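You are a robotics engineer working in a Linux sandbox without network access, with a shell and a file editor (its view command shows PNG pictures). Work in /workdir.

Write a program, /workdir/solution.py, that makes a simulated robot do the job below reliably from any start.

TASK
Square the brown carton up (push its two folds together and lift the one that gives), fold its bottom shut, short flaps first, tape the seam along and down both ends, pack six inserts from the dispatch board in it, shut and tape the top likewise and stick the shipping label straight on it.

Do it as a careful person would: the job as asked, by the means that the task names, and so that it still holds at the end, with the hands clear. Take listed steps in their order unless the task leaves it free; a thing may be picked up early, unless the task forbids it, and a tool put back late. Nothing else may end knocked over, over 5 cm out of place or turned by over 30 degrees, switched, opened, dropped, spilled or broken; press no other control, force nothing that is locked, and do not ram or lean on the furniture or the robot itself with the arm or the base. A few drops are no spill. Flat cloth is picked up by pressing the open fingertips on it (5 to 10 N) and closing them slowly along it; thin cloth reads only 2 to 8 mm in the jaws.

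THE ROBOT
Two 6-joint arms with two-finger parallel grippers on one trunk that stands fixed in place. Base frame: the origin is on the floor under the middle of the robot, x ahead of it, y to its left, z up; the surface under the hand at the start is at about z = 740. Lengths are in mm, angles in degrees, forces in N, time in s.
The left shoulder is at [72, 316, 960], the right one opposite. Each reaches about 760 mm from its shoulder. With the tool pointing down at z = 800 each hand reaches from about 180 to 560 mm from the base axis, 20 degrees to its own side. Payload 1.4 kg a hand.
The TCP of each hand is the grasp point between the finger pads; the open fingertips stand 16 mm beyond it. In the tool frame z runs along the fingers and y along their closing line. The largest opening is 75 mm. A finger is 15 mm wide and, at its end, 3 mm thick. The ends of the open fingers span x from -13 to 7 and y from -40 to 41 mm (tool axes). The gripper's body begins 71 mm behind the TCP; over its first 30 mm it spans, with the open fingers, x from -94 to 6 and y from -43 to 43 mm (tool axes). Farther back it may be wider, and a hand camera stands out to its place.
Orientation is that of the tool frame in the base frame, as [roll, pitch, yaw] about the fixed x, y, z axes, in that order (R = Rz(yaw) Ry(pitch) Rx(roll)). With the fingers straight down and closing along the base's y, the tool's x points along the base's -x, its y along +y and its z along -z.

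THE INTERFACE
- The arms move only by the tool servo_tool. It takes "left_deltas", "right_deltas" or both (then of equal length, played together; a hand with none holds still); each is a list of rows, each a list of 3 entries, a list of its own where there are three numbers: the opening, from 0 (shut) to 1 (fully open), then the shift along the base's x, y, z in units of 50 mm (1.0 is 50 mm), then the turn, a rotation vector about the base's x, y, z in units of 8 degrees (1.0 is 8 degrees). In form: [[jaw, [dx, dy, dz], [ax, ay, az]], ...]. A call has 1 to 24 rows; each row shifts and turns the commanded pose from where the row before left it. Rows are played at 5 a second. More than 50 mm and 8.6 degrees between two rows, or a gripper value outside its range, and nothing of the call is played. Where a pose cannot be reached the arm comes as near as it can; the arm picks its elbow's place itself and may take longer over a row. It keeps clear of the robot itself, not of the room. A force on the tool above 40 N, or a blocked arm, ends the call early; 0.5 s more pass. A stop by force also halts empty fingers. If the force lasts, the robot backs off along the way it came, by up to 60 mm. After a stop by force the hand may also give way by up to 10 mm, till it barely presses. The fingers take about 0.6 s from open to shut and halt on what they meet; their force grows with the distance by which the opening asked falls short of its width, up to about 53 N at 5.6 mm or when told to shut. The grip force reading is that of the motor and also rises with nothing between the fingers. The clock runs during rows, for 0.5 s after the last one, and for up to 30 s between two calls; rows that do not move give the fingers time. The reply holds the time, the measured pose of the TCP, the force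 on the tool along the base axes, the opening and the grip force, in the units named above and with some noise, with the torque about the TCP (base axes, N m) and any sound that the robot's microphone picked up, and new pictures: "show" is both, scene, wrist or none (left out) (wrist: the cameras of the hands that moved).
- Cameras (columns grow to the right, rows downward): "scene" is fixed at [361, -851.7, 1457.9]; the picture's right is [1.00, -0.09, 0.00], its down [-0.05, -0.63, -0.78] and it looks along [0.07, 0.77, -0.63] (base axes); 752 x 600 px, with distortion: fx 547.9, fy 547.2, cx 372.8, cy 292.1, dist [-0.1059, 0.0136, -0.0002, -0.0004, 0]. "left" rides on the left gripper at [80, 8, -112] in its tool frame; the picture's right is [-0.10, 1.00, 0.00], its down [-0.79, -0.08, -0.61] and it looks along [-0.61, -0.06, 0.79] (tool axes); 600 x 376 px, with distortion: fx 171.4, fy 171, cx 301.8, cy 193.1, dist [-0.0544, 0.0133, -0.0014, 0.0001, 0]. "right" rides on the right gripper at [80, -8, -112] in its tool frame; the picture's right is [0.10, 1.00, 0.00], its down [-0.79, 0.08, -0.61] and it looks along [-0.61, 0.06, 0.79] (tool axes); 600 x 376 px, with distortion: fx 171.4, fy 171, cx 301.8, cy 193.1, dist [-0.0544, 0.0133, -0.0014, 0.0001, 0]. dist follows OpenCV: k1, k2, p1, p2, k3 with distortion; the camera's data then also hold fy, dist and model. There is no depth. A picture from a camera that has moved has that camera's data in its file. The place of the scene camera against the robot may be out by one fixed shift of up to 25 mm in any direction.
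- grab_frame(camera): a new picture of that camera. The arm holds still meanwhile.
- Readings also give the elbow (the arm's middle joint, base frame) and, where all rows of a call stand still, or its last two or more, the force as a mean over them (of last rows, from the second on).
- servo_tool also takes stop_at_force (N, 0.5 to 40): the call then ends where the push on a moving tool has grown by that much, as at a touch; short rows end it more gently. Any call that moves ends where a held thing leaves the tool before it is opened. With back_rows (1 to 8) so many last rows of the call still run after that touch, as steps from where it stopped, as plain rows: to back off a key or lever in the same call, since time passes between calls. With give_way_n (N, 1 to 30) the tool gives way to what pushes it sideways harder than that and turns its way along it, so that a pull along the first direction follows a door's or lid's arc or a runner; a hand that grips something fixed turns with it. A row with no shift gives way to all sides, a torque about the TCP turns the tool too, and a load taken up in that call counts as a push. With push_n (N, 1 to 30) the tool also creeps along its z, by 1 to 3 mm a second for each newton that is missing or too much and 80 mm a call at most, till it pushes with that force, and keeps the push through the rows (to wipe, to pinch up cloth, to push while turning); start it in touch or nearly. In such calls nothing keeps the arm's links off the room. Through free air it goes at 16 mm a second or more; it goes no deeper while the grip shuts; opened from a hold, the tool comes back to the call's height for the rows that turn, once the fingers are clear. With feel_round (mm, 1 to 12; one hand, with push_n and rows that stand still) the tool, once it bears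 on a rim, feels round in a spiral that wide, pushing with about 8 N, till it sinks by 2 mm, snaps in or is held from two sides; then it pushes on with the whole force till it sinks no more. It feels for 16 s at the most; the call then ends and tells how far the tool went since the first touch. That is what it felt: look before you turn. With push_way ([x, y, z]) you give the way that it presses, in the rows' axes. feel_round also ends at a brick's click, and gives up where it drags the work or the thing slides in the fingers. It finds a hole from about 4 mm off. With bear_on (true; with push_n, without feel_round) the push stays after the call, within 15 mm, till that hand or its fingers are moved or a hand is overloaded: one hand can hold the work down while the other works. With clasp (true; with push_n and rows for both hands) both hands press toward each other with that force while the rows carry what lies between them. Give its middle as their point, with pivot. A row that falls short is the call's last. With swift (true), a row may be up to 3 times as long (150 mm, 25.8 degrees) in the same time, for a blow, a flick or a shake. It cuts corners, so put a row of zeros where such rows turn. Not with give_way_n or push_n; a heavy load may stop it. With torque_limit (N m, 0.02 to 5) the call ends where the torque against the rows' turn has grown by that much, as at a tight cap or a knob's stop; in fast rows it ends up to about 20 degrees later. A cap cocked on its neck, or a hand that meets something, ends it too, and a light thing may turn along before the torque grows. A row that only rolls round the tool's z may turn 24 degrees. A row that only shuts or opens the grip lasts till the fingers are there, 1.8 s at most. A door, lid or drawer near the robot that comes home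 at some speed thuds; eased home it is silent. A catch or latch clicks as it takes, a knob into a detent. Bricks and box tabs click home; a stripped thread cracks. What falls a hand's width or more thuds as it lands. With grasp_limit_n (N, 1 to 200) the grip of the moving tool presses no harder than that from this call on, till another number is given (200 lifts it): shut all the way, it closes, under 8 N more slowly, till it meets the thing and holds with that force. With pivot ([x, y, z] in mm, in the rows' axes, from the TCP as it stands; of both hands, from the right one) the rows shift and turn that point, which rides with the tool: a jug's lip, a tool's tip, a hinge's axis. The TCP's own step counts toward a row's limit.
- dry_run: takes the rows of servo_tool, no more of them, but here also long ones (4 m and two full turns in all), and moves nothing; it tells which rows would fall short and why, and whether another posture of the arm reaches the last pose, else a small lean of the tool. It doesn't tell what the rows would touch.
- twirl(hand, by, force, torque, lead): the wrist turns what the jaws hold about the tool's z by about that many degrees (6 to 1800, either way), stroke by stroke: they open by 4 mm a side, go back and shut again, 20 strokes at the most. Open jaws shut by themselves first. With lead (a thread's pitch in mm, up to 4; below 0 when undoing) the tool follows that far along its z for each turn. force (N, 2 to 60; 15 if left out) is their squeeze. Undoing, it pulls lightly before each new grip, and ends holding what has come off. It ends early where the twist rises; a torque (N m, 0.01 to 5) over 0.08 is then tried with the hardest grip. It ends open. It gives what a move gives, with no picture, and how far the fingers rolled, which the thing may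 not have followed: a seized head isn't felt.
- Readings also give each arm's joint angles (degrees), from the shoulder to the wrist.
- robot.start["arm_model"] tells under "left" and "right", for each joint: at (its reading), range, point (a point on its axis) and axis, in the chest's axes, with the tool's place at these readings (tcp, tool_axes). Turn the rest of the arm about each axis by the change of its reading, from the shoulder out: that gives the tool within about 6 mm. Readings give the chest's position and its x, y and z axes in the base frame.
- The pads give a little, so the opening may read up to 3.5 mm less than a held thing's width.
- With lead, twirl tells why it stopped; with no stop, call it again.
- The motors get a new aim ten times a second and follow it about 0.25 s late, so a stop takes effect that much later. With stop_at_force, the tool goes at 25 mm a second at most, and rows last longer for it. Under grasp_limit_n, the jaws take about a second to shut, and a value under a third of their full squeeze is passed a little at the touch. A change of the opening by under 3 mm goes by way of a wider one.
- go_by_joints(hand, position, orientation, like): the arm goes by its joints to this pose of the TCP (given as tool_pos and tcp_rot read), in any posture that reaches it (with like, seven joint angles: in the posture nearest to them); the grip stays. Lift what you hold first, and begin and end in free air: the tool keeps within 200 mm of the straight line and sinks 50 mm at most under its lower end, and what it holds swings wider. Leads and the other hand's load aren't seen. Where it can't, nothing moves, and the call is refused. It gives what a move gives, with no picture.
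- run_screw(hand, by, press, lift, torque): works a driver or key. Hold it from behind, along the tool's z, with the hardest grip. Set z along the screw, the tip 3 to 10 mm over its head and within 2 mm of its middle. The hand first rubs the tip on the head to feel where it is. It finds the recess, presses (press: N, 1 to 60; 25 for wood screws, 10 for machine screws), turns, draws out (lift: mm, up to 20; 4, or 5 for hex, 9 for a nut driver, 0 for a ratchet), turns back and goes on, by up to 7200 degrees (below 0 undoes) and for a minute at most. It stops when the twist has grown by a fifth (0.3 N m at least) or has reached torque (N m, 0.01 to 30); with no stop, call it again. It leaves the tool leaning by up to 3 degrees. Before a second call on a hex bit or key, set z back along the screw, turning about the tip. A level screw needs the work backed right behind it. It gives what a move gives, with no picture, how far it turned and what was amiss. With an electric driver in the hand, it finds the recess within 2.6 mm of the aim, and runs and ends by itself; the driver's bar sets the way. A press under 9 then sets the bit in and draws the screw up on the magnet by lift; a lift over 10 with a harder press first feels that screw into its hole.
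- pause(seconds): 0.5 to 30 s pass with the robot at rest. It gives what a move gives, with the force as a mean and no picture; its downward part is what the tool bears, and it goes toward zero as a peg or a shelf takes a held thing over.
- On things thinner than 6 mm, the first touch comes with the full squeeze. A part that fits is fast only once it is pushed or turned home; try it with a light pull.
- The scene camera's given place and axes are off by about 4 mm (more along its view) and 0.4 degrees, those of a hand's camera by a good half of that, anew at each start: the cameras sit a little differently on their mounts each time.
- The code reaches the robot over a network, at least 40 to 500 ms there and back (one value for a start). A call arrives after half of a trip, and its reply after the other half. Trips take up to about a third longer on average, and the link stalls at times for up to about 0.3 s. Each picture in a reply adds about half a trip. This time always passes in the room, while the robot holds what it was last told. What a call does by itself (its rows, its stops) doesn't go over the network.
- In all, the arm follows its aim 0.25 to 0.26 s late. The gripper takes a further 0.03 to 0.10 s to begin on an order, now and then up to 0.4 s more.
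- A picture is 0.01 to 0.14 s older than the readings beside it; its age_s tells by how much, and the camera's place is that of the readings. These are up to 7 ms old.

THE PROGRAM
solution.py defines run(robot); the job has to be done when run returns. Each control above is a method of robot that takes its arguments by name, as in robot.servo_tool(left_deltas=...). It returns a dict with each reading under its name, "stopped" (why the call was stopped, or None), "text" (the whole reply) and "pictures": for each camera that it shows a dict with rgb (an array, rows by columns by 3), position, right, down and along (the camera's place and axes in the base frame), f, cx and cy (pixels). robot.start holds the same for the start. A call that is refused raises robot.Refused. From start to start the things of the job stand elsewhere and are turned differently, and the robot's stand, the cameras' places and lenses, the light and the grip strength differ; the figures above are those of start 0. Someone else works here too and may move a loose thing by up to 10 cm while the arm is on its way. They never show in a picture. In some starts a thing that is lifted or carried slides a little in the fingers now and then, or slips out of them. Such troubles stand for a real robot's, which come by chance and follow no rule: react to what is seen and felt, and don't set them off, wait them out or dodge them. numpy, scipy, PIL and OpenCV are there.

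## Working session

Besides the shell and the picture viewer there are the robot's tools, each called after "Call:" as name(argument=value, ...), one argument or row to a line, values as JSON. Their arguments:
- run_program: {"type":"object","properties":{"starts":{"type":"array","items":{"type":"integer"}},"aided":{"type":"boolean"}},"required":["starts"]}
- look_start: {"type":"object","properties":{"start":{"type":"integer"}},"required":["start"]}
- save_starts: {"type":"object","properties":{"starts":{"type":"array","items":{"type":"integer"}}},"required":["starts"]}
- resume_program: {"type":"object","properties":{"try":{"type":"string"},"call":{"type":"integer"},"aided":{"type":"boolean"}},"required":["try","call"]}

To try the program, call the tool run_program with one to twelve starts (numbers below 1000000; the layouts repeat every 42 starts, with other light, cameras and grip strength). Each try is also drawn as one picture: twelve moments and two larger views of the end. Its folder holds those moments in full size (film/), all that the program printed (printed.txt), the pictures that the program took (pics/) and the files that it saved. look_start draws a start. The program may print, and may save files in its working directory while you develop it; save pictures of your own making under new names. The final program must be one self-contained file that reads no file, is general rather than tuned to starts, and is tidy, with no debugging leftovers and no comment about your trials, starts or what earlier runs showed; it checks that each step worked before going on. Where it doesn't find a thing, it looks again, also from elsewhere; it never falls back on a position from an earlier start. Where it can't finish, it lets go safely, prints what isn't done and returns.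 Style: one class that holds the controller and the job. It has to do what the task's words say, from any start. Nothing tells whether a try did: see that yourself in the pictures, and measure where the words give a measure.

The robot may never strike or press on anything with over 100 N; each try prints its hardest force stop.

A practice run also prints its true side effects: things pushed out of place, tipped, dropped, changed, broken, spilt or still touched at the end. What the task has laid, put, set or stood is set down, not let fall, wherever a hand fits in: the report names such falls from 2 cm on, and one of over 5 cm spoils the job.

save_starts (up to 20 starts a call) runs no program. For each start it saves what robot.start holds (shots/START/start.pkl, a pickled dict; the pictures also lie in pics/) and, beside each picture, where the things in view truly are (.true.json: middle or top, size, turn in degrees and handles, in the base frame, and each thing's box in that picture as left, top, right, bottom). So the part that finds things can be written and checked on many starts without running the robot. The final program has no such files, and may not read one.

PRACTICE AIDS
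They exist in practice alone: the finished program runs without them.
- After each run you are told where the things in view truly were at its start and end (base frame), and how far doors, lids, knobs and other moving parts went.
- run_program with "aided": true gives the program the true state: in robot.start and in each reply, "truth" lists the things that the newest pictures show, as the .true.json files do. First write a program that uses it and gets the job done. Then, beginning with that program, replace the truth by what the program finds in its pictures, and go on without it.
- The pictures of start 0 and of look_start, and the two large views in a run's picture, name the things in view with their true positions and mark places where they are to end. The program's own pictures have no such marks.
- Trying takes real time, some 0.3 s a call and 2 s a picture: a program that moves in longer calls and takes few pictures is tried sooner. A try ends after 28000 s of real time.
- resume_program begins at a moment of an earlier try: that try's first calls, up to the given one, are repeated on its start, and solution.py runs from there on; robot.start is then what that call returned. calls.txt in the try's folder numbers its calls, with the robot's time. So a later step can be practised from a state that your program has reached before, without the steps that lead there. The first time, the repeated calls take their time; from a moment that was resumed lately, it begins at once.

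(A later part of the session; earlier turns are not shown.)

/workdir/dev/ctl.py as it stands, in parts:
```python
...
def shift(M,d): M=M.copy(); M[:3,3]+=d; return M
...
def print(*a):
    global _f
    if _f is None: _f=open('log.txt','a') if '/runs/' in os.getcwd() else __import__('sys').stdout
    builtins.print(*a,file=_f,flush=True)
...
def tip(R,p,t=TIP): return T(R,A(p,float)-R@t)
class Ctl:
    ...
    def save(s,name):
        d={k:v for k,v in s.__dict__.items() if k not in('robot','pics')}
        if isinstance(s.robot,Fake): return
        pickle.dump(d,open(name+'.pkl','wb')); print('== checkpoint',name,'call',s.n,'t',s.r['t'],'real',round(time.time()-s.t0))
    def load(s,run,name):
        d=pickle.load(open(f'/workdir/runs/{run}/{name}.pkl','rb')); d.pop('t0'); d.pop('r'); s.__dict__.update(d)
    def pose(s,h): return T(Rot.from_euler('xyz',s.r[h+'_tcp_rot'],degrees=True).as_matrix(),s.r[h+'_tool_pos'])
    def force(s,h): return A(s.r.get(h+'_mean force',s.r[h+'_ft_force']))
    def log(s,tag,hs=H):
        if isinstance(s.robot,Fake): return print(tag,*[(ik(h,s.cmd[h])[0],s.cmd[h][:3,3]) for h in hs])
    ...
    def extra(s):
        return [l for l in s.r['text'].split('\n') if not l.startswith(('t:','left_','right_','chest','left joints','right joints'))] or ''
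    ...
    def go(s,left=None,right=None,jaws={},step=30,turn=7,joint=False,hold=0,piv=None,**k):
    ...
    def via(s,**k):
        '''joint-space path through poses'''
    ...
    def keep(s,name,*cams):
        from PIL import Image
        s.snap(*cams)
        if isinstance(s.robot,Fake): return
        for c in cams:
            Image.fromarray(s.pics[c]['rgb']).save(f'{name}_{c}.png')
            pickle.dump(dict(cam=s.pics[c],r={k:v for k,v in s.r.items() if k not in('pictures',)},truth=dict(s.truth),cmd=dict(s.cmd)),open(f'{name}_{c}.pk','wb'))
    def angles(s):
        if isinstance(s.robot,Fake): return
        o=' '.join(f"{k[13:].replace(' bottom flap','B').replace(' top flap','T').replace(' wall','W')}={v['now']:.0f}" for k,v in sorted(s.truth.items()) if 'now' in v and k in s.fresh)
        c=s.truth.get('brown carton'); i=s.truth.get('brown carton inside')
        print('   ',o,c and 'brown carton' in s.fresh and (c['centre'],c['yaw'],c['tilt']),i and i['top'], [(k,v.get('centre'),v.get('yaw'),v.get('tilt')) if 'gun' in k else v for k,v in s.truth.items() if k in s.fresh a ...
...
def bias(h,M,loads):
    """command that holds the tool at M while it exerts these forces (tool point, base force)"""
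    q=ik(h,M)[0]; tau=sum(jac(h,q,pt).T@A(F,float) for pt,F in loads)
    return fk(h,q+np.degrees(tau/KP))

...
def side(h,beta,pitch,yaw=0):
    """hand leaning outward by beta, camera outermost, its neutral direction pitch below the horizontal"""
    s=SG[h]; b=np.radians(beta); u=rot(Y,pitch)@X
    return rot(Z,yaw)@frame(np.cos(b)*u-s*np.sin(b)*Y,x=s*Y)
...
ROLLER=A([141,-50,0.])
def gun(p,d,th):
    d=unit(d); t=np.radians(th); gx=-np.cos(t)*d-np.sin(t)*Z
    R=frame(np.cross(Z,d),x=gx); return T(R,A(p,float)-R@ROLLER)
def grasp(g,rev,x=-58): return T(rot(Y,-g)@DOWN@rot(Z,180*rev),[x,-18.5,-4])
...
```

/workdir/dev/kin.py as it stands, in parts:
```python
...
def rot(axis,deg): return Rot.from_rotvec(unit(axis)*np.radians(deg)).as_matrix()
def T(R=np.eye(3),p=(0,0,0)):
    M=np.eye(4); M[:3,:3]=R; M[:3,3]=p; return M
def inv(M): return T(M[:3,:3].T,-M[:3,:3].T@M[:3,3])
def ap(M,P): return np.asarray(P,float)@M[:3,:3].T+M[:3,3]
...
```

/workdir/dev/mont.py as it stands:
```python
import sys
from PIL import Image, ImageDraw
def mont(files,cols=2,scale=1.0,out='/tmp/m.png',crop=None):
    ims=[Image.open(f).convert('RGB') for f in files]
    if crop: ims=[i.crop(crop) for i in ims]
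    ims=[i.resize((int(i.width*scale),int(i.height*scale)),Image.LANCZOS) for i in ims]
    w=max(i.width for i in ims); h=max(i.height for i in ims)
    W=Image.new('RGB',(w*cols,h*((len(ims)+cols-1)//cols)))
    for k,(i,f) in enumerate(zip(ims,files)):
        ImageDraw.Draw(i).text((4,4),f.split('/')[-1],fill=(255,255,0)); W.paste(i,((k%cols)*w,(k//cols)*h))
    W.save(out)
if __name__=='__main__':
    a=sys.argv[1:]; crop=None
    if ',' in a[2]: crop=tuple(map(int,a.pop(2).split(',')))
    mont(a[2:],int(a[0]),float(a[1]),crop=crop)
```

View /tmp/m.png

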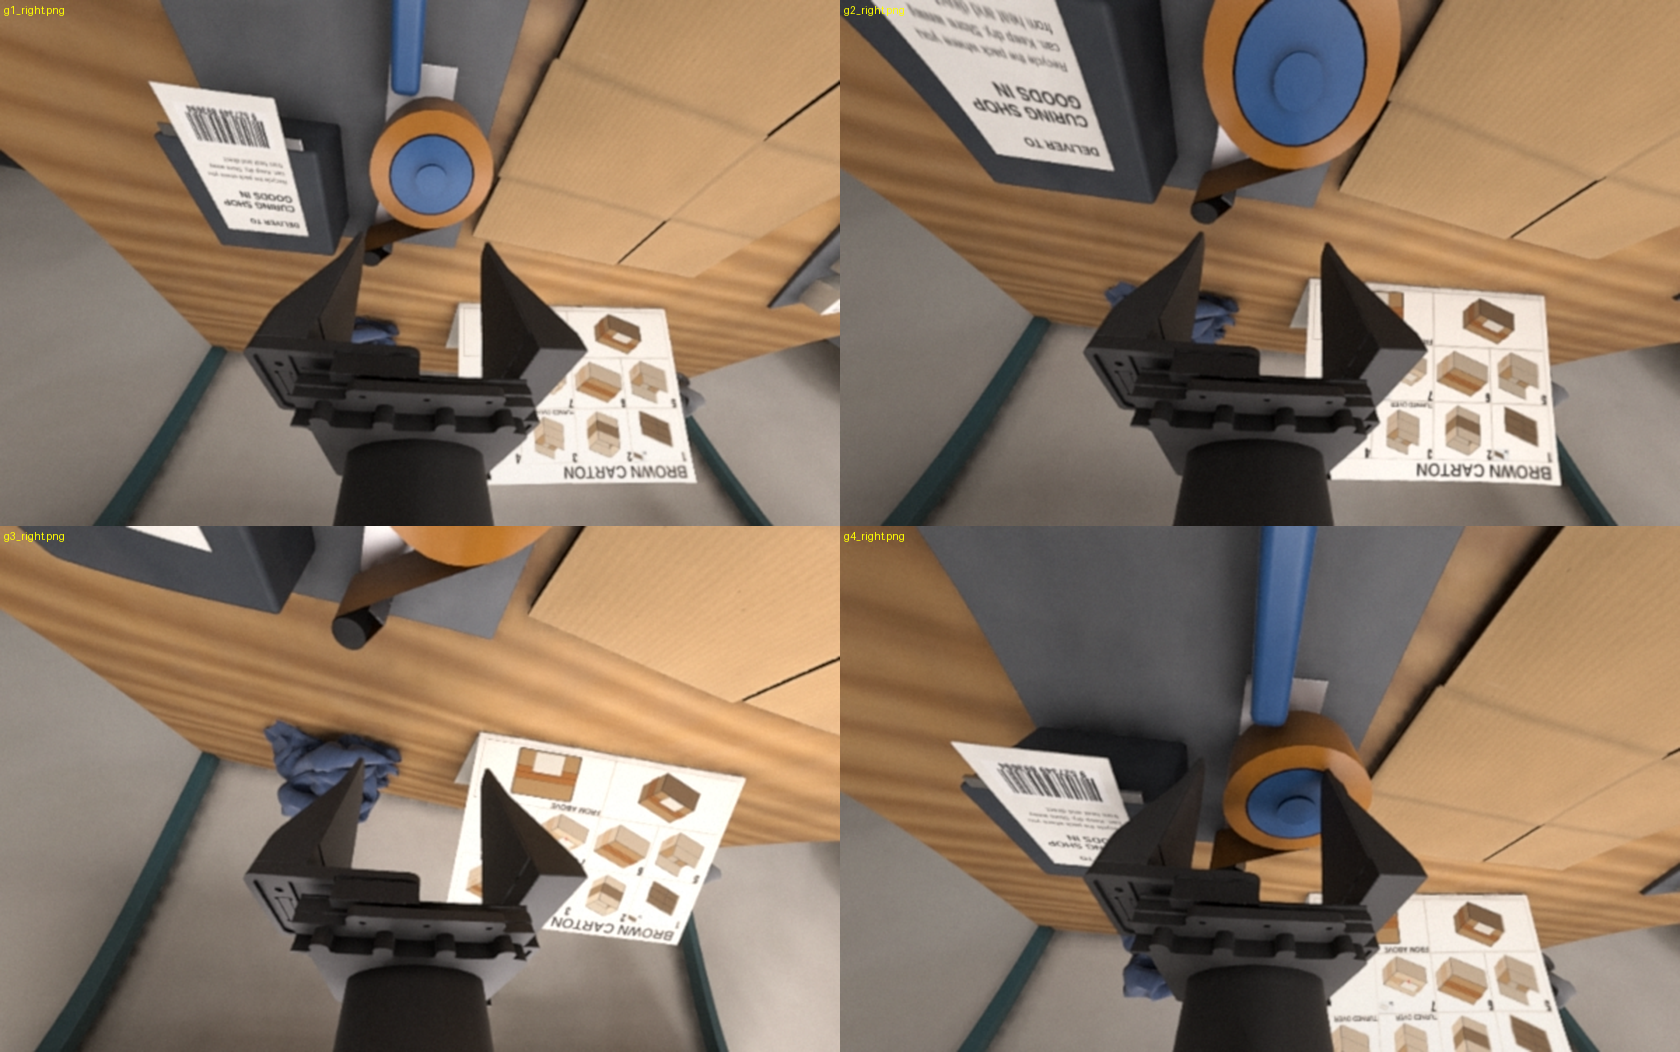

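```bash
cd /workdir; cat > solution.py <<'E'
import sys; sys.path.insert(0,'/workdir/dev')
from ctl import *
def run(robot):
    c=Ctl(robot); c.load('022_start0','start')
    C=c.C; V=grasp(10,1)@T(rot(Z,5)); d=C[:3,0]
    RP=ap(inv(V),ROLLER); W=[(ap(inv(V),[20,0,0]),Z*4)]
    def at(s,z,al,y=0): return gun(ap(C,[s,y,z]),d,al)@V
    def where(tag):
        P=c.pose('right'); G=inv(C)@P@inv(V)
        print(tag,'roller',ap(G,ROLLER),'alpha',round(np.degrees(np.arctan2(-G[2,0],-G[0,0])),1),'gz',G[:3,2]*57,'F',C[:3,:3].T@c.force('right'),c.r['stopped'] or '',c.extra())
    def cmd(s,z,al,F=(0,0)): return bias('right',at(s,z,al),W+[(RP,d*F[0]+Z*F[1])])
    c.go(right=[cmd(-175,900,88),cmd(-175,990,80),cmd(-80,985,80)],step=20,hold=1); where('over')
    c.go(right=cmd(-80,941,80,(0,-7)),step=10,hold=1); where('down')
    L=c.pose('left'); c.go(left=[shift(L,[0,0,30]),shift(L,[40,130,60])]); c.via(left=[tip(side('left',20,40),[400,250,1000])]); c.keep('a','scene'); c.angles()
    c.save('on')
    for n,P in enumerate([[(-80,60),(-80,40),(-30,40)],[(-30,25),(30,25)],[(-30,25),(-30,50),(-80,50)],[(-80,90),(20,90),(-50,90)],[(-20,128),(30,128)]]):
        for s,al in P:
            c.go(right=cmd(s,941,al,(0,-7)),step=12,turn=5,hold=1); where((s,al))
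        c.keep(f'b{n}','scene'); c.angles()
E
bash dev/fake | tail -3
```

```text
over roller [350.6 125.6 934.7] alpha 168.6 gz [ 7.8  5.7 56.2] F [-0.3  0.3 -0.7]  
down roller [350.6 125.6 934.7] alpha 168.6 gz [ 7.8  5.7 56.2] F [-0.3  0.3 -0.7]  
UNREACHABLE left [-58.8  34.6  50.   95.6  90.3 -58. ] -25.576803203339864Traceback (most recent call last):
  File "<string>", line 3, in <module>
    S.run(S.Fake())
    ~~~~~^^^^^^^^^^
  File "/workdir/solution.py", line 14, in run
    L=c.pose('left'); c.go(left=[shift(L,[0,0,30]),shift(L,[40,130,60])]); c.via(left=[tip(side('left',20,40),[400,250,1000])]); c.keep('a','scene'); c.angles()
                      ~~~~^^^^^^^^^^^^^^^^^^^^^^^^^^^^^^^^^^^^^^^^^^^^^^^
  File "/workdir/dev/ctl.py", line 99, in go
    return s.play(paths,jaws,**k)
           ~~~~~~^^^^^^^^^^^^^^^^
  File "/workdir/dev/ctl.py", line 55, in play
    if margin(h,M)<-1: raise RuntimeError(f'unreachable {h} row {j}/{len(p)} {M[:3,3]} {ik(h,M)[0]} {ik(h,M)[2]:.0f}')
                       ^^^^^^^^^^^^^^^^^^^^^^^^^^^^^^^^^^^^^^^^^^^^^^^^^^^^^^^^^^^^^^^^^^^^^^^^^^^^^^^^^^^^^^^^^^^^^^^
RuntimeError: unreachable left row 24/26 [ 218.2  622.3 1014. ] [-57.8  26.1  64.6  89.5  90.3 -57. ] -50
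```

```bash
cd /workdir; python3 - <<'E'
s=open('dev/ctl.py').read()
s=s.replace("    def pose(s,h): return T(","    def pose(s,h):\n        if isinstance(s.robot,Fake) and hasattr(s,'cmd'): return s.cmd[h].copy()\n        return T(")
open('dev/ctl.py','w').write(s)
E
bash dev/fake | tail -5
```

```text
(-80, 90) roller [-82.1   6.5 925.1] alpha 90.4 gz [ 0.6 57.   1.8] F [-0.3  0.3 -0.7]  
(20, 90) roller [ 19.7   9.5 924.5] alpha 90.5 gz [ 0.4 56.9  2.4] F [-0.3  0.3 -0.7]  
(-50, 90) roller [-51.5   7.2 925.1] alpha 90.5 gz [ 0.5 57.   1.9] F [-0.3  0.3 -0.7]  
(-20, 128) roller [-52.3  -7.6 917.2] alpha 120.3 gz [ 0.9 57.  -1. ] F [-0.3  0.3 -0.7]  
(30, 128) roller [ -0.5  -7.5 918.7] alpha 120.6 gz [ 0.8 57.  -1.1] F [-0.3  0.3 -0.7]  
```

Call:
resume_program(
  try="022_start0",
  call=204,
  aided=true,
)

```text
start 0: the program ran to its end; ended at 377 s after 24 calls; force stops 0; side effects: pk gun is still touched; picture: runs/025_start0/film.png
truly, at the start (base frame, mm): brown carton middle [429.0, 29.0, 742.0], turned -92.0 degrees; insert middle [388.0, 241.0, 765.0], turned 134.0 degrees; brown carton inside top [384.0, 30.0, 828.0], turned -92.0 degrees; insert middle [330.0, 299.0, 765.0], turned 136.0 degrees; insert middle [474.0, 443.0, 765.0], turned 133.0 degrees; insert middle [460.0, 313.0, 765.0], turned 135.0 degrees; insert middle [402.0, 371.0, 765.0], turned 137.0 degrees; insert middle [532.0, 386.0, 765.0], turned 136.0 degrees; shipping label middle [485.0, -489.0, 823.0], turned -86.0 degrees; brown carton front bottom flap middle [335.0, 32.0, 742.0], turned to 0.0 degrees (shut 90.0, open 0.0); brown carton left bottom flap middle [340.0, 67.0, 749.0], turned to 0.0 degrees (shut 90.0, open 0.0); brown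 carton back bottom flap middle [330.0, -138.0, 752.0], turned to 0.0 degrees (shut 90.0, open 0.0); brown carton right bottom flap middle [333.0, -173.0, 745.0], turned to -0.0 degrees (shut 90.0, open 0.0); brown carton left wall middle [430.0, 64.0, 749.0], turned to 2.0 degrees (shut 90.0, open 0.0); brown carton back wall middle [424.0, -141.0, 752.0], turned to 178.0 degrees (shut 90.0, open 0.0); brown carton right wall middle [423.0, -176.0, 745.0], turned to 2.0 degrees (shut 90.0, open 0.0)
truly, at the end (base frame, mm): brown carton middle [401.0, -132.0, 876.0], turned -25.0 degrees; insert middle [388.0, 241.0, 765.0], turned 134.0 degrees; brown carton inside top [437.0, -53.0, 921.0], turned -25.0 degrees; insert middle [330.0, 299.0, 765.0], turned 136.0 degrees; insert middle [460.0, 313.0, 765.0], turned 135.0 degrees; insert middle [402.0, 371.0, 765.0], turned 137.0 degrees; shipping label middle [485.0, -489.0, 823.0], turned -86.0 degrees; blue tape gun middle [509.0, -104.0, 1017.0], turned 162.0 degrees; brown carton right bottom flap middle [509.0, -85.0, 923.0], turned to 90.8 degrees (shut 90.0, open 0.0); brown carton front bottom flap middle [419.0, -92.0, 927.0], turned to 90.3 degrees (shut 90.0, open 0.0); brown carton back bottom flap middle [456.0, -13.0, 927.0], turned to 90.2 degrees (shut 90.0, open 0.0); brown carton right wall middle [548.0, -103.0, 876.0], turned to 89.9 degrees (shut 90.0, open 0.0); brown carton left bottom flap middle [366.0, -20.0, 923.0], turned to 90.0 degrees (shut 90.0, open 0.0); brown carton back wall middle [474.0, 26.0, 876.0], turned to 90.1 degrees (shut 90.0, open 0.0); brown carton right top flap middle [548.0, -103.0, 787.0], turned to -0.0 degrees (shut 90.0, open 0.0); dispatch board middle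 [434.0, 345.0, 744.0], turned 135.0 degrees
truly, parts that move: brown carton front bottom flap turns from 90 (shut) to 0 (open) degrees: 0 at the start, 0 to 90.3 on the way, 90.3 at the end; brown carton left bottom flap turns from 90 (shut) to 0 (open) degrees: 0 at the start, 0 to 90.1 on the way, 90 at the end; brown carton back bottom flap turns from 90 (shut) to 0 (open) degrees: 0 at the start, 0 to 90.3 on the way, 90.2 at the end; brown carton right bottom flap turns from 90 (shut) to 0 (open) degrees: -0 at the start, -0 to 90.8 on the way, 90.8 at the end; brown carton left wall turns from 90 (shut) to 0 (open) degrees: 2 at the start, 2 to 89.9 on the way, 89.9 at the end; brown carton back wall turns from 90 (shut) to 0 (open) degrees: 178 at the start, 90.1 to 178 on the way, 90.1 at the end; brown carton right wall turns from 90 (shut) to 0 (open) degrees: 2 at the start, 2 to 89.9 on the way, 89.9 at the end; brown carton left top flap turns from 90 (shut) to 0 (open) degrees: 0 at the start, 0 to 0 on the way, 0 at the end
```

```bash
cd /workdir; bash dev/lg 200; cd runs/025_start0; python3 ../../dev/mont.py 3 1.6 240,80,560,380 a_scene.png b?_scene.png
```

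```text
025_start0/
over roller [-74.1   6.5 974.1] alpha 81.4 gz [-1.6 57.   1.2] F [-5.1 -3.2 -1.2]  
down roller [-75.5   4.1 940.9] alpha 80.5 gz [-1.1 57.   0.1] F [-2.1 -2.5  7. ]  
    backB=90 backW=90 frontB=90 leftB=90 rightB=91 rightW=90 ([403.0, -127.0, 876.0], -25.0, 90) [439.0, -48.0, 921.0] [('blue tape gun', [530.0, -101.0, 1090.0], -32.0, 88)]
== checkpoint on call 30 t 343.3 real 43
(-80, 60) roller [-70.8   6.4 936. ] alpha 61.9 gz [-0.7 57.   0.7] F [-1.9 -0.7  5.7]  
(-80, 40) roller [-72.1   4.8 930.4] alpha 42.0 gz [-0.7 57.   0.9] F [-1.8 -1.7  5. ]  
(-30, 40) roller [-26.6   3.9 931. ] alpha 40.6 gz [-1.  57.   1.9] F [-2.5 -3.2  2.3]  ['heard: rip']
    backB=90 backW=90 frontB=90 leftB=90 leftW=90 rightB=91 ([402.0, -129.0, 876.0], -25.0, 90) [438.0, -50.0, 921.0] [('blue tape gun', [397.0, -32.0, 1066.0], -27.0, 86)]
(-30, 25) roller [-20.9   6.2 927.4] alpha 27.4 gz [-0.5 57.   1.6] F [-0.1  0.   5.2]  
(30, 25) roller [ 37.9   5.1 928.3] alpha 26.5 gz [-1.1 57.   1.8] F [-1.7 -1.1  2.7]  ['heard: rip']
    backB=90 backW=90 frontB=90 leftB=90 leftT=0 leftW=90 ([402.0, -130.0, 876.0], -25.0, 90) [438.0, -51.0, 921.0] [('blue tape gun', [310.0, 7.0, 1042.0], -26.0, 86)]
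(-30, 25) roller [-19.5   7.3 927.2] alpha 26.9 gz [-0.2 57.   1.4] F [ 1.2 -0.1  4.4]  ['heard: rip']
(-30, 50) roller [-26.9   8.2 932.8] alpha 49.0 gz [-0.6 57.   0.9] F [ 1.3  1.6 -2. ]  ['heard: rip']
(-80, 50) roller [-66.2   7.4 932.8] alpha 51.0 gz [-0.9 57.   0.8] F [3.8 2.1 0.9]  ['heard: rip']
    backB=90 backW=90 frontB=90 leftB=90 leftW=90 rightB=91 ([401.0, -132.0, 876.0], -25.0, 90) [437.0, -53.0, 921.0] [('blue tape gun', [451.0, -64.0, 1079.0], -27.0, 87)]
(-80, 90) roller [-97.4   0.2 942.5] alpha 85.0 gz [ 0.  57.  -0.9] F [2.1 1.6 1.4]  ['heard: rip']
(20, 90) roller [  1.9  -1.9 943.7] alpha 86.4 gz [-0.7 57.  -1.2] F [-4.2 -1.7  5.5]  ['heard: rip, rip']
(-50, 90) roller [-37.3   0.4 943.6] alpha 90.2 gz [-1.2 57.  -0.7] F [3.6 1.2 1.3]  ['heard: rip']
    backB=90 backW=90 frontB=90 leftB=90 rightB=91 rightW=90 ([401.0, -132.0, 876.0], -25.0, 90) [437.0, -53.0, 921.0] [('blue tape gun', [516.0, -92.0, 1084.0], -47.0, 89)]
(-20, 128) roller [-20.2  -2.3 948.7] alpha 125.9 gz [ 0.3 57.  -1.5] F [4.7 1.5 3.7]  ['heard: rip']
(30, 128) roller [ 40.9  11.6 946.8] alpha 130.9 gz [-1.4 57.  -0.2] F [-6.  -1.9  7. ]  
    backB=90 backW=90 frontB=90 leftB=90 rightB=91 rightW=90 ([401.0, -132.0, 876.0], -25.0, 90) [437.0, -53.0, 921.0] [('blue tape gun', [509.0, -104.0, 1017.0], 162.0, 89)]
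```

View /tmp/m.png

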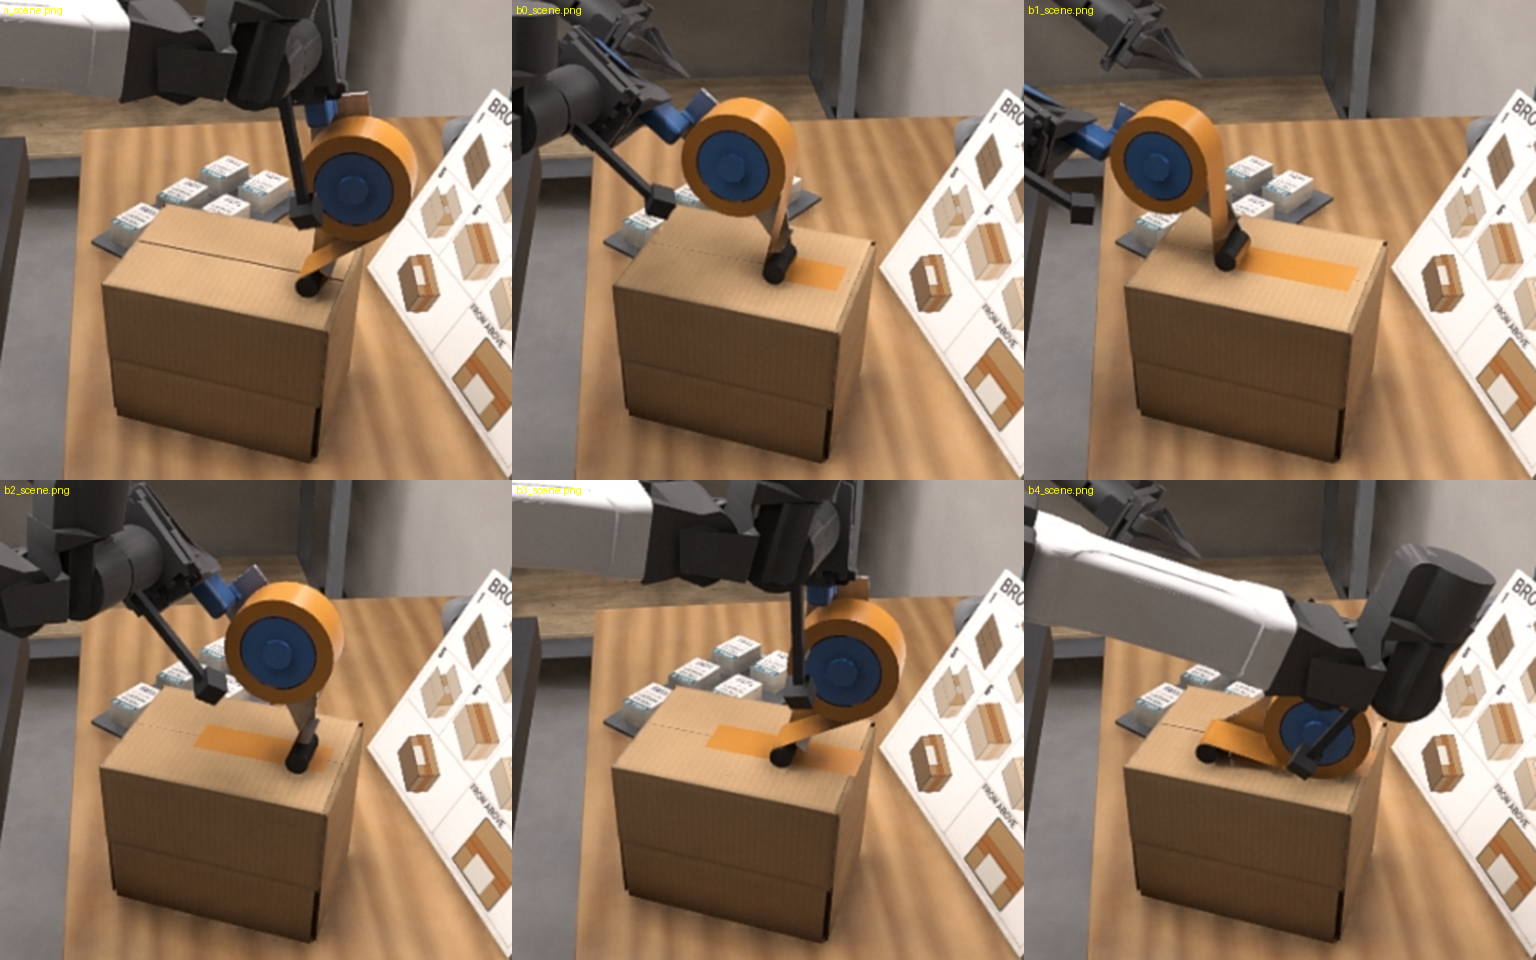

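```bash
cd /workdir; cat > solution.py <<'E'
import sys; sys.path.insert(0,'/workdir/dev')
from ctl import *
def run(robot):
    c=Ctl(robot); c.load('025_start0','on')
    C=c.C; V=grasp(10,1)@T(rot(Z,5)); d=C[:3,0]
    RP=ap(inv(V),ROLLER); W=[(ap(inv(V),[20,0,0]),Z*4)]
    def at(s,z,al,y=0): return gun(ap(C,[s,y,z]),d,al)@V
    def where(tag):
        P=c.pose('right'); G=inv(C)@P@inv(V)
        print(tag,'roller',ap(G,ROLLER),'alpha',round(np.degrees(np.arctan2(-G[2,0],-G[0,0])),1),'F',C[:3,:3].T@c.force('right'),c.r['stopped'] or '',c.extra())
    def cmd(s,z,al,F=(0,0)): return bias('right',at(s,z,al),W+[(RP,d*F[0]+Z*F[1])])
    def mv(s,al,f=5):
        c.go(right=cmd(s,941,al,(0,-f)),step=12,turn=5,hold=1); where((s,al))
    for k,al in enumerate((72,65,58,51,44)):
        mv(-80,al); mv(-50,al)
    c.keep('a','scene')
    for al in (85,95,102,109,116,123):
        mv(-40,al); mv(-5,al)
    c.keep('b','scene')
    c.go(right=[cmd(-5,970,115),cmd(0,970,60)]); where('lift'); c.keep('c','scene')
    for al in (3,9,15,21,27):
        c.go(right=cmd(0,960,al)) if al==3 else 0
        mv(0,al); mv(30,al)
    c.keep('d','scene')
    c.go(right=cmd(30,1000,30),step=10); where('lift'); c.keep('e','scene'); c.angles()
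    c.go(right=cmd(60,1050,30),step=10); where('lift'); c.keep('f','scene'); c.angles()
E
bash dev/fake | tail -5
```

```text
(30, 21) roller [ 37.5   2.  923.1] alpha 24.2 F [-0.3  0.3 -0.7]  
(0, 27) roller [  8.8   5.  919.9] alpha 30.1 F [-0.3  0.3 -0.7]  
(30, 27) roller [ 38.2   3.3 923.1] alpha 29.9 F [-0.3  0.3 -0.7]  
lift roller [  23.3  -14.6 1046.5] alpha 27.6 F [-0.3  0.3 -0.7]  
lift roller [  54.6  -11.4 1090.4] alpha 28.4 F [-0.3  0.3 -0.7]  
```

Call:
resume_program(
  try="025_start0",
  call=210,
  aided=true,
)

```text
start 0: the program ran to its end; ended at 413 s after 42 calls; force stops 0; side effects: pk gun is still touched; picture: runs/026_start0/film.png
truly, at the start (base frame, mm): brown carton middle [429.0, 29.0, 742.0], turned -92.0 degrees; insert middle [388.0, 241.0, 765.0], turned 134.0 degrees; brown carton inside top [384.0, 30.0, 828.0], turned -92.0 degrees; insert middle [330.0, 299.0, 765.0], turned 136.0 degrees; insert middle [474.0, 443.0, 765.0], turned 133.0 degrees; insert middle [460.0, 313.0, 765.0], turned 135.0 degrees; insert middle [402.0, 371.0, 765.0], turned 137.0 degrees; insert middle [532.0, 386.0, 765.0], turned 136.0 degrees; shipping label middle [485.0, -489.0, 823.0], turned -86.0 degrees; brown carton front bottom flap middle [335.0, 32.0, 742.0], turned to 0.0 degrees (shut 90.0, open 0.0); brown carton left bottom flap middle [340.0, 67.0, 749.0], turned to 0.0 degrees (shut 90.0, open 0.0); brown carton back bottom flap middle [330.0, -138.0, 752.0], turned to 0.0 degrees (shut 90.0, open 0.0); brown carton right bottom flap middle [333.0, -173.0, 745.0], turned to -0.0 degrees (shut 90.0, open 0.0); brown carton left wall middle [430.0, 64.0, 749.0], turned to 2.0 degrees (shut 90.0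, open 0.0); brown carton back wall middle [424.0, -141.0, 752.0], turned to 178.0 degrees (shut 90.0, open 0.0); brown carton right wall middle [423.0, -176.0, 745.0], turned to 2.0 degrees (shut 90.0, open 0.0)
truly, at the end (base frame, mm): brown carton middle [402.0, -126.0, 876.0], turned -25.0 degrees; insert middle [388.0, 241.0, 765.0], turned 134.0 degrees; brown carton inside top [439.0, -47.0, 921.0], turned -25.0 degrees; insert middle [330.0, 299.0, 765.0], turned 136.0 degrees; insert middle [474.0, 443.0, 765.0], turned 133.0 degrees; insert middle [460.0, 313.0, 765.0], turned 135.0 degrees; insert middle [402.0, 371.0, 765.0], turned 137.0 degrees; insert middle [532.0, 386.0, 765.0], turned 136.0 degrees; shipping label middle [485.0, -489.0, 823.0], turned -86.0 degrees; blue tape gun middle [289.0, 17.0, 1160.0], turned -26.0 degrees; brown carton back bottom flap middle [463.0, 3.0, 957.0], turned to 45.9 degrees (shut 90.0, open 0.0); brown carton back wall middle [476.0, 31.0, 876.0], turned to 90.4 degrees (shut 90.0, open 0.0); brown carton left bottom flap middle [368.0, -14.0, 925.0], turned to 87.8 degrees (shut 90.0, open 0.0); brown carton left wall middle [329.0, 4.0, 876.0], turned to 89.6 degrees (shut 90.0, open 0.0); dispatch board middle [434.0, 345.0, 744.0], turned 135.0 degrees; brown carton front bottom flap middle [417.0, -94.0, 953.0], turned to 53.4 degrees (shut 90.0, open 0.0)
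truly, parts that move: brown carton front bottom flap turns from 90 (shut) to 0 (open) degrees: 0 at the start, 0 to 90.3 on the way, 53.4 at the end; brown carton left bottom flap turns from 90 (shut) to 0 (open) degrees: 0 at the start, 0 to 90.1 on the way, 87.8 at the end; brown carton back bottom flap turns from 90 (shut) to 0 (open) degrees: 0 at the start, 0 to 90.3 on the way, 45.9 at the end; brown carton right bottom flap turns from 90 (shut) to 0 (open) degrees: -0 at the start, -0 to 90.8 on the way, 90.7 at the end; brown carton left wall turns from 90 (shut) to 0 (open) degrees: 2 at the start, 2 to 89.9 on the way, 89.6 at the end; brown carton back wall turns from 90 (shut) to 0 (open) degrees: 178 at the start, 90.1 to 178 on the way, 90.4 at the end; brown carton right wall turns from 90 (shut) to 0 (open) degrees: 2 at the start, 2 to 89.9 on the way, 89.8 at the end; brown carton left top flap turns from 90 (shut) to 0 (open) degrees: 0 at the start, 0 to 0 on the way, 0 at the end
```

```bash
cd /workdir; bash dev/lg 200; cd runs/026_start0; python3 ../../dev/mont.py 3 1.6 240,80,560,380 ?_scene.png
```

```text
026_start0/
(-80, 72) roller [-73.7   4.6 940.3] alpha 73.3 F [-3.3 -1.3  4. ]  
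(-50, 72) roller [-59.4   6.2 940.2] alpha 71.4 F [-4.  -0.3  2.9]  
(-80, 65) roller [-71.3   6.9 938.6] alpha 67.1 F [-2.6 -0.6  3.5]  
(-50, 65) roller [-58.5   9.2 938.4] alpha 64.5 F [-4.4 -0.3  3.8]  
(-80, 58) roller [-67.    9.3 936.9] alpha 60.7 F [-1.4  1.   4. ]  
(-50, 58) roller [-56.    9.3 936.8] alpha 57.9 F [-4.4 -1.4  2. ]  
(-80, 51) roller [-67.7  10.1 934.7] alpha 53.6 F [0.2 1.6 4.5]  
(-50, 51) roller [-54.5  10.4 934.8] alpha 51.2 F [-3.3 -1.3  2.2]  
(-80, 44) roller [-68.3  10.8 932.9] alpha 46.7 F [0.4 0.6 2.8]  
(-50, 44) roller [-52.6  10.8 933.1] alpha 44.3 F [-3.7 -1.7  2.2]  
(-40, 85) roller [-59.7   4.2 942.4] alpha 80.5 F [ 2.6  2.5 -1.5]  
(-5, 85) roller [-26.    4.4 942.9] alpha 81.6 F [-5.3  1.   3.8]  
(-40, 95) roller [-32.5   3.2 945. ] alpha 94.1 F [4.8 2.2 0.8]  
(-5, 95) roller [-20.3   2.1 945.1] alpha 92.3 F [-5.1 -1.1  5.5]  
(-40, 102) roller [-27.3   2.2 946.5] alpha 101.6 F [ 5.4  2.8 -0.2]  
(-5, 102) roller [-20.2   1.9 946.6] alpha 99.4 F [-5.9 -0.6  5.9]  
(-40, 109) roller [-27.1   3.  947.6] alpha 108.8 F [ 5.9  1.6 -0.1]  
(-5, 109) roller [-16.7   1.9 947.9] alpha 106.5 F [-5.7  0.2  6.2]  
(-40, 116) roller [-23.7   3.1 948.5] alpha 116.1 F [ 6.1  2.  -1. ]  
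(-5, 116) roller [-14.6   2.7 948.6] alpha 114.1 F [-6.7 -0.6  7. ]  
(-40, 123) roller [-20.8   2.7 949.5] alpha 123.6 F [ 7.3  1.4 -0.9]  
(-5, 123) roller [  5.9   9.8 949.4] alpha 125.8 F [-6.1 -1.8  6.5]  
lift roller [ 17.1  -0.2 970. ] alpha 62.6 F [-1.2 -2.2 -0.4]  
(0, 3) roller [  6.6   4.5 924.3] alpha 4.5 F [ 0.3 -2.8  0.6]  
(30, 3) roller [ 36.4   5.2 923.9] alpha 4.5 F [-2.3  1.   2.4]  
(0, 9) roller [ 11.7   6.1 924.9] alpha 9.8 F [ 2.  -0.1 -3.4]  
(30, 9) roller [ 37.4   5.4 924.9] alpha 10.3 F [-2.3  2.4 -0.5]  
(0, 15) roller [ 11.6   5.9 926.3] alpha 15.4 F [ 0.6 -0.8 -2.7]  
(30, 15) roller [ 38.2   5.  926.4] alpha 16.2 F [-2.7  2.5 -1.8]  
(0, 21) roller [  9.6   4.6 927.2] alpha 21.2 F [ 2.2  0.7 -2.1]  
(30, 21) roller [ 37.5   4.4 927.7] alpha 21.1 F [-2.5  1.7 -1.3]  
(0, 27) roller [  9.5   4.5 928.5] alpha 27.0 F [ 1.2 -0.2 -1. ]  
(30, 27) roller [ 37.6   3.8 929.1] alpha 27.0 F [-1.3 -1.  -1.5]  
lift roller [ 39.9   4.2 986.9] alpha 29.8 F [ 2.  -0.9 -7.1]  
    backB=46 backW=90 frontB=53 leftB=88 leftT=0 leftW=90 ([402.0, -126.0, 876.0], -25.0, 90) [439.0, -47.0, 921.0] [('blue tape gun', [311.0, 9.0, 1101.0], -26.0, 86)]
lift roller [  65.1    1.9 1046.1] alpha 29.9 F [-2.3  1.8 -6.4]  
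    backB=46 backW=90 frontB=53 leftB=88 leftT=0 leftW=90 ([402.0, -126.0, 876.0], -25.0, 90) [439.0, -47.0, 921.0] [('blue tape gun', [289.0, 17.0, 1160.0], -26.0, 87)]
```

```bash
cd /workdir; python3 - <<'E'
s=open('solution.py').read()
i=s.index('    def mv(')
s=s[:i]+'''    def mv(s,al,f=8):
        c.go(right=cmd(s,941,al,(0,-f)),step=15,turn=6,hold=1); where((s,al,f)); return 'rip' in c.r['text'].split('heard:')[-1][:12] and 'heard' in c.r['text']
    for k,al in enumerate((72,65,58,51,44)):
        mv(-85,al)
        if mv(-30,al): break
    c.keep('a','scene')
    for al in (95,102,109,116,123):
        mv(-50,al,6)
        if not mv(10,al,6): break
    c.keep('b','scene')
    c.go(right=[cmd(-5,970,115),cmd(0,970,60),cmd(0,960,3)]); where('lift'); c.keep('c','scene')
    for al in (3,10,17,24,31):
        mv(0,al)
        if mv(40,al): break
    c.keep('d','scene')
    mv(40,60,6); mv(40,128,6)
    c.go(right=[cmd(40,970,115),cmd(-40,970,40)]); where('lift')
    for f in (2,4,5,6,7,8):
        mv(-40,40,f)
        if mv(0,40,f): break
    c.go(right=cmd(0,1000,40),step=10); where('lift'); c.keep('e','scene'); c.angles()
    c.go(right=cmd(60,1050,40),step=10); where('lift'); c.keep('f','scene'); c.angles()
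'''
open('solution.py','w').write(s)
E
bash dev/fake | tail -3
```

```text
(0, 40, 8) roller [ 26.1  32.7 879.6] alpha 46.7 F [-0.3  0.3 -0.7]  
lift roller [ -12.5  -19.6 1056. ] alpha 35.6 F [-0.3  0.3 -0.7]  
lift roller [  52.3  -16.2 1095.2] alpha 37.7 F [-0.3  0.3 -0.7]  
```

Call:
resume_program(
  try="025_start0",
  call=210,
  aided=true,
)

```text
start 0: the program ran to its end; ended at 427 s after 46 calls; force stops 0; side effects: pk gun is still touched; picture: runs/027_start0/film.png
truly, at the start (base frame, mm): brown carton middle [429.0, 29.0, 742.0], turned -92.0 degrees; insert middle [388.0, 241.0, 765.0], turned 134.0 degrees; brown carton inside top [384.0, 30.0, 828.0], turned -92.0 degrees; insert middle [330.0, 299.0, 765.0], turned 136.0 degrees; insert middle [474.0, 443.0, 765.0], turned 133.0 degrees; insert middle [460.0, 313.0, 765.0], turned 135.0 degrees; insert middle [402.0, 371.0, 765.0], turned 137.0 degrees; insert middle [532.0, 386.0, 765.0], turned 136.0 degrees; shipping label middle [485.0, -489.0, 823.0], turned -86.0 degrees; brown carton front bottom flap middle [335.0, 32.0, 742.0], turned to 0.0 degrees (shut 90.0, open 0.0); brown carton left bottom flap middle [340.0, 67.0, 749.0], turned to 0.0 degrees (shut 90.0, open 0.0); brown carton back bottom flap middle [330.0, -138.0, 752.0], turned to 0.0 degrees (shut 90.0, open 0.0); brown carton right bottom flap middle [333.0, -173.0, 745.0], turned to -0.0 degrees (shut 90.0, open 0.0); brown carton left wall middle [430.0, 64.0, 749.0], turned to 2.0 degrees (shut 90.0, open 0.0); brown carton back wall middle [424.0, -141.0, 752.0], turned to 178.0 degrees (shut 90.0, open 0.0); brown carton right wall middle [423.0, -176.0, 745.0], turned to 2.0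 degrees (shut 90.0, open 0.0)
truly, at the end (base frame, mm): brown carton middle [390.0, -143.0, 876.0], turned -28.0 degrees; insert middle [388.0, 241.0, 765.0], turned 134.0 degrees; insert middle [330.0, 299.0, 765.0], turned 136.0 degrees; insert middle [474.0, 443.0, 765.0], turned 133.0 degrees; insert middle [460.0, 313.0, 765.0], turned 135.0 degrees; insert middle [402.0, 371.0, 765.0], turned 137.0 degrees; insert middle [532.0, 386.0, 765.0], turned 136.0 degrees; shipping label middle [485.0, -489.0, 823.0], turned -86.0 degrees; blue tape gun middle [307.0, 5.0, 1174.0], turned -29.0 degrees; brown carton back bottom flap middle [457.0, -16.0, 959.0], turned to 42.6 degrees (shut 90.0, open 0.0); dispatch board middle [434.0, 345.0, 744.0], turned 135.0 degrees; brown carton left bottom flap middle [361.0, -30.0, 925.0], turned to 87.6 degrees (shut 90.0, open 0.0); brown carton back wall middle [471.0, 10.0, 876.0], turned to 90.2 degrees (shut 90.0, open 0.0); brown carton left wall middle [322.0, -10.0, 876.0], turned to 89.8 degrees (shut 90.0, open 0.0); brown carton front bottom flap middle [406.0, -113.0, 953.0], turned to 53.4 degrees (shut 90.0, open 0.0); brown carton back top flap middle [471.0, 10.0, 783.0], turned to 0.6 degrees (shut 90.0, open 0.0)
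truly, parts that move: brown carton front bottom flap turns from 90 (shut) to 0 (open) degrees: 0 at the start, 0 to 90.3 on the way, 53.4 at the end; brown carton left bottom flap turns from 90 (shut) to 0 (open) degrees: 0 at the start, 0 to 90.1 on the way, 87.6 at the end; brown carton back bottom flap turns from 90 (shut) to 0 (open) degrees: 0 at the start, 0 to 89.7 on the way, 42.6 at the end; brown carton right bottom flap turns from 90 (shut) to 0 (open) degrees: -0 at the start, -0 to 90.8 on the way, 90.7 at the end; brown carton left wall turns from 90 (shut) to 0 (open) degrees: 2 at the start, 2 to 89.9 on the way, 89.8 at the end; brown carton back wall turns from 90 (shut) to 0 (open) degrees: 178 at the start, 90.1 to 178 on the way, 90.2 at the end; brown carton right wall turns from 90 (shut) to 0 (open) degrees: 2 at the start, 2 to 89.9 on the way, 89.9 at the end; brown carton left top flap turns from 90 (shut) to 0 (open) degrees: 0 at the start, 0 to 0 on the way, 0 at the end
```

```bash
cd /workdir; bash dev/lg 200; cd runs/027_start0; python3 ../../dev/mont.py 3 1.6 240,80,560,380 ?_scene.png
```

```text
027_start0/
(-85, 72, 8) roller [-73.8   5.2 938.9] alpha 74.0 F [-2.7 -0.9  6.6]  
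(-30, 72, 8) roller [-43.   10.1 938.4] alpha 70.5 F [-2.8  1.1  4.9]  
(-85, 65, 8) roller [-65.7   8.9 936.7] alpha 67.5 F [3.4 2.9 3.8]  
(-30, 65, 8) roller [-40.    9.3 936.8] alpha 64.1 F [-3.8 -0.2  5.6]  
(-85, 58, 8) roller [-66.   10.5 935. ] alpha 61.0 F [1.6 1.4 5.6]  
(-30, 58, 8) roller [-38.2  10.8 935. ] alpha 57.4 F [-4.2 -1.2  4.4]  
(-85, 51, 8) roller [-68.9  11.9 932.6] alpha 53.9 F [2.6 2.3 7.1]  
(-30, 51, 8) roller [-35.2  11.3 932.9] alpha 50.6 F [-3.  -1.2  4. ]  
(-85, 44, 8) roller [-70.3  12.2 930.9] alpha 46.7 F [2.8 0.5 5.5]  
(-30, 44, 8) roller [-33.4  11.3 931. ] alpha 44.0 F [-3.5 -1.7  4.3]  
(-50, 95, 6) roller [-73.9  -1.4 943.6] alpha 89.1 F [2.  2.  0.5]  
(10, 95, 6) roller [-14.   -0.5 944.4] alpha 90.4 F [-5.   1.7  5.5]  
lift roller [  6.    0.9 947.5] alpha 4.0 F [-0.9 -0.3 -1.4]  
(0, 3, 8) roller [  8.4   3.3 920.6] alpha 5.1 F [-0.1  0.7  5.8]  
(40, 3, 8) roller [ 46.    4.4 920.8] alpha 4.7 F [-2.9  1.3  3.9]  
(0, 10, 8) roller [ 11.6   4.7 921.5] alpha 10.8 F [ 0.9  0.6 -0.3]  
(40, 10, 8) roller [ 48.3   4.3 922.1] alpha 11.0 F [-2.2  1.2  3.1]  
(0, 17, 8) roller [ 12.3   4.4 923.2] alpha 17.3 F [ 2.5 -0.3  0. ]  
(40, 17, 8) roller [ 48.7   4.5 923.7] alpha 17.7 F [-2.1  1.6  1.9]  
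(0, 24, 8) roller [ 10.5   4.9 924.5] alpha 24.0 F [ 1.7 -0.9  0.4]  
(40, 24, 8) roller [ 49.    4.2 925.6] alpha 24.5 F [-2.4  0.5  0.6]  
(0, 31, 8) roller [  9.1   4.3 926.4] alpha 30.9 F [ 1.3 -1.5  1.5]  
(40, 31, 8) roller [ 47.1   3.5 926.7] alpha 30.7 F [-1.6 -1.1  1.6]  
(40, 60, 6) roller [ 39.2   6.  936.1] alpha 58.4 F [ 1.7  1.7 -1.6]  
(40, 128, 6) roller [ 40.   -2.2 949. ] alpha 125.7 F [4.8 0.5 3.8]  
lift roller [-27.   -1.8 964.2] alpha 42.3 F [-1.7 -3.2 -0.4]  
(-40, 40, 2) roller [-35.1  -1.9 951.7] alpha 39.7 F [-0.6 -1.1  0.3]  
(0, 40, 2) roller [  1.5  -3.2 945.3] alpha 39.4 F [-2.2 -3.9 -0.6]  
(-40, 40, 4) roller [-25.2   4.1 932. ] alpha 41.1 F [ 2.1  0.7 -0.5]  
(0, 40, 4) roller [  6.7   1.1 932. ] alpha 40.8 F [-2.9 -3.1  0. ]  
(-40, 40, 5) roller [-25.8   4.6 930.9] alpha 41.2 F [ 2.6  2.2 -0.4]  
(0, 40, 5) roller [  7.7   1.7 931.5] alpha 40.6 F [-1.8 -3.6  0.5]  
(-40, 40, 6) roller [-25.9   4.9 930.1] alpha 41.2 F [2.2 2.4 2.1]  
(0, 40, 6) roller [  7.2   2.8 930.8] alpha 40.5 F [-1.8 -3.6  2.1]  
(-40, 40, 7) roller [-24.9   4.9 928.9] alpha 41.2 F [3.7 1.5 2.2]  
(0, 40, 7) roller [  6.8   2.9 930. ] alpha 40.5 F [-3.3 -2.9  3. ]  
(-40, 40, 8) roller [-24.4   6.  928.5] alpha 41.3 F [2.5 1.6 2.6]  
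(0, 40, 8) roller [  7.1   4.  929.1] alpha 40.6 F [-2.  -2.7  3.9]  
lift roller [  8.9   6.2 983.7] alpha 41.6 F [-0.2  1.6 -8. ]  
    backB=43 backW=90 frontB=53 leftB=88 leftW=90 rightB=91 ([390.0, -144.0, 876.0], -28.0, 90) [430.0, -67.0, 921.0] [('blue tape gun', [362.0, -22.0, 1118.0], -31.0, 85)]
lift roller [  66.2    0.6 1044.8] alpha 39.9 F [-0.9  1.5 -7.5]  
    backB=43 backT=1 backW=90 frontB=53 leftB=88 leftW=90 ([390.0, -143.0, 876.0], -28.0, 90) [430.0, -67.0, 921.0] [('blue tape gun', [307.0, 5.0, 1174.0], -29.0, 86)]
```

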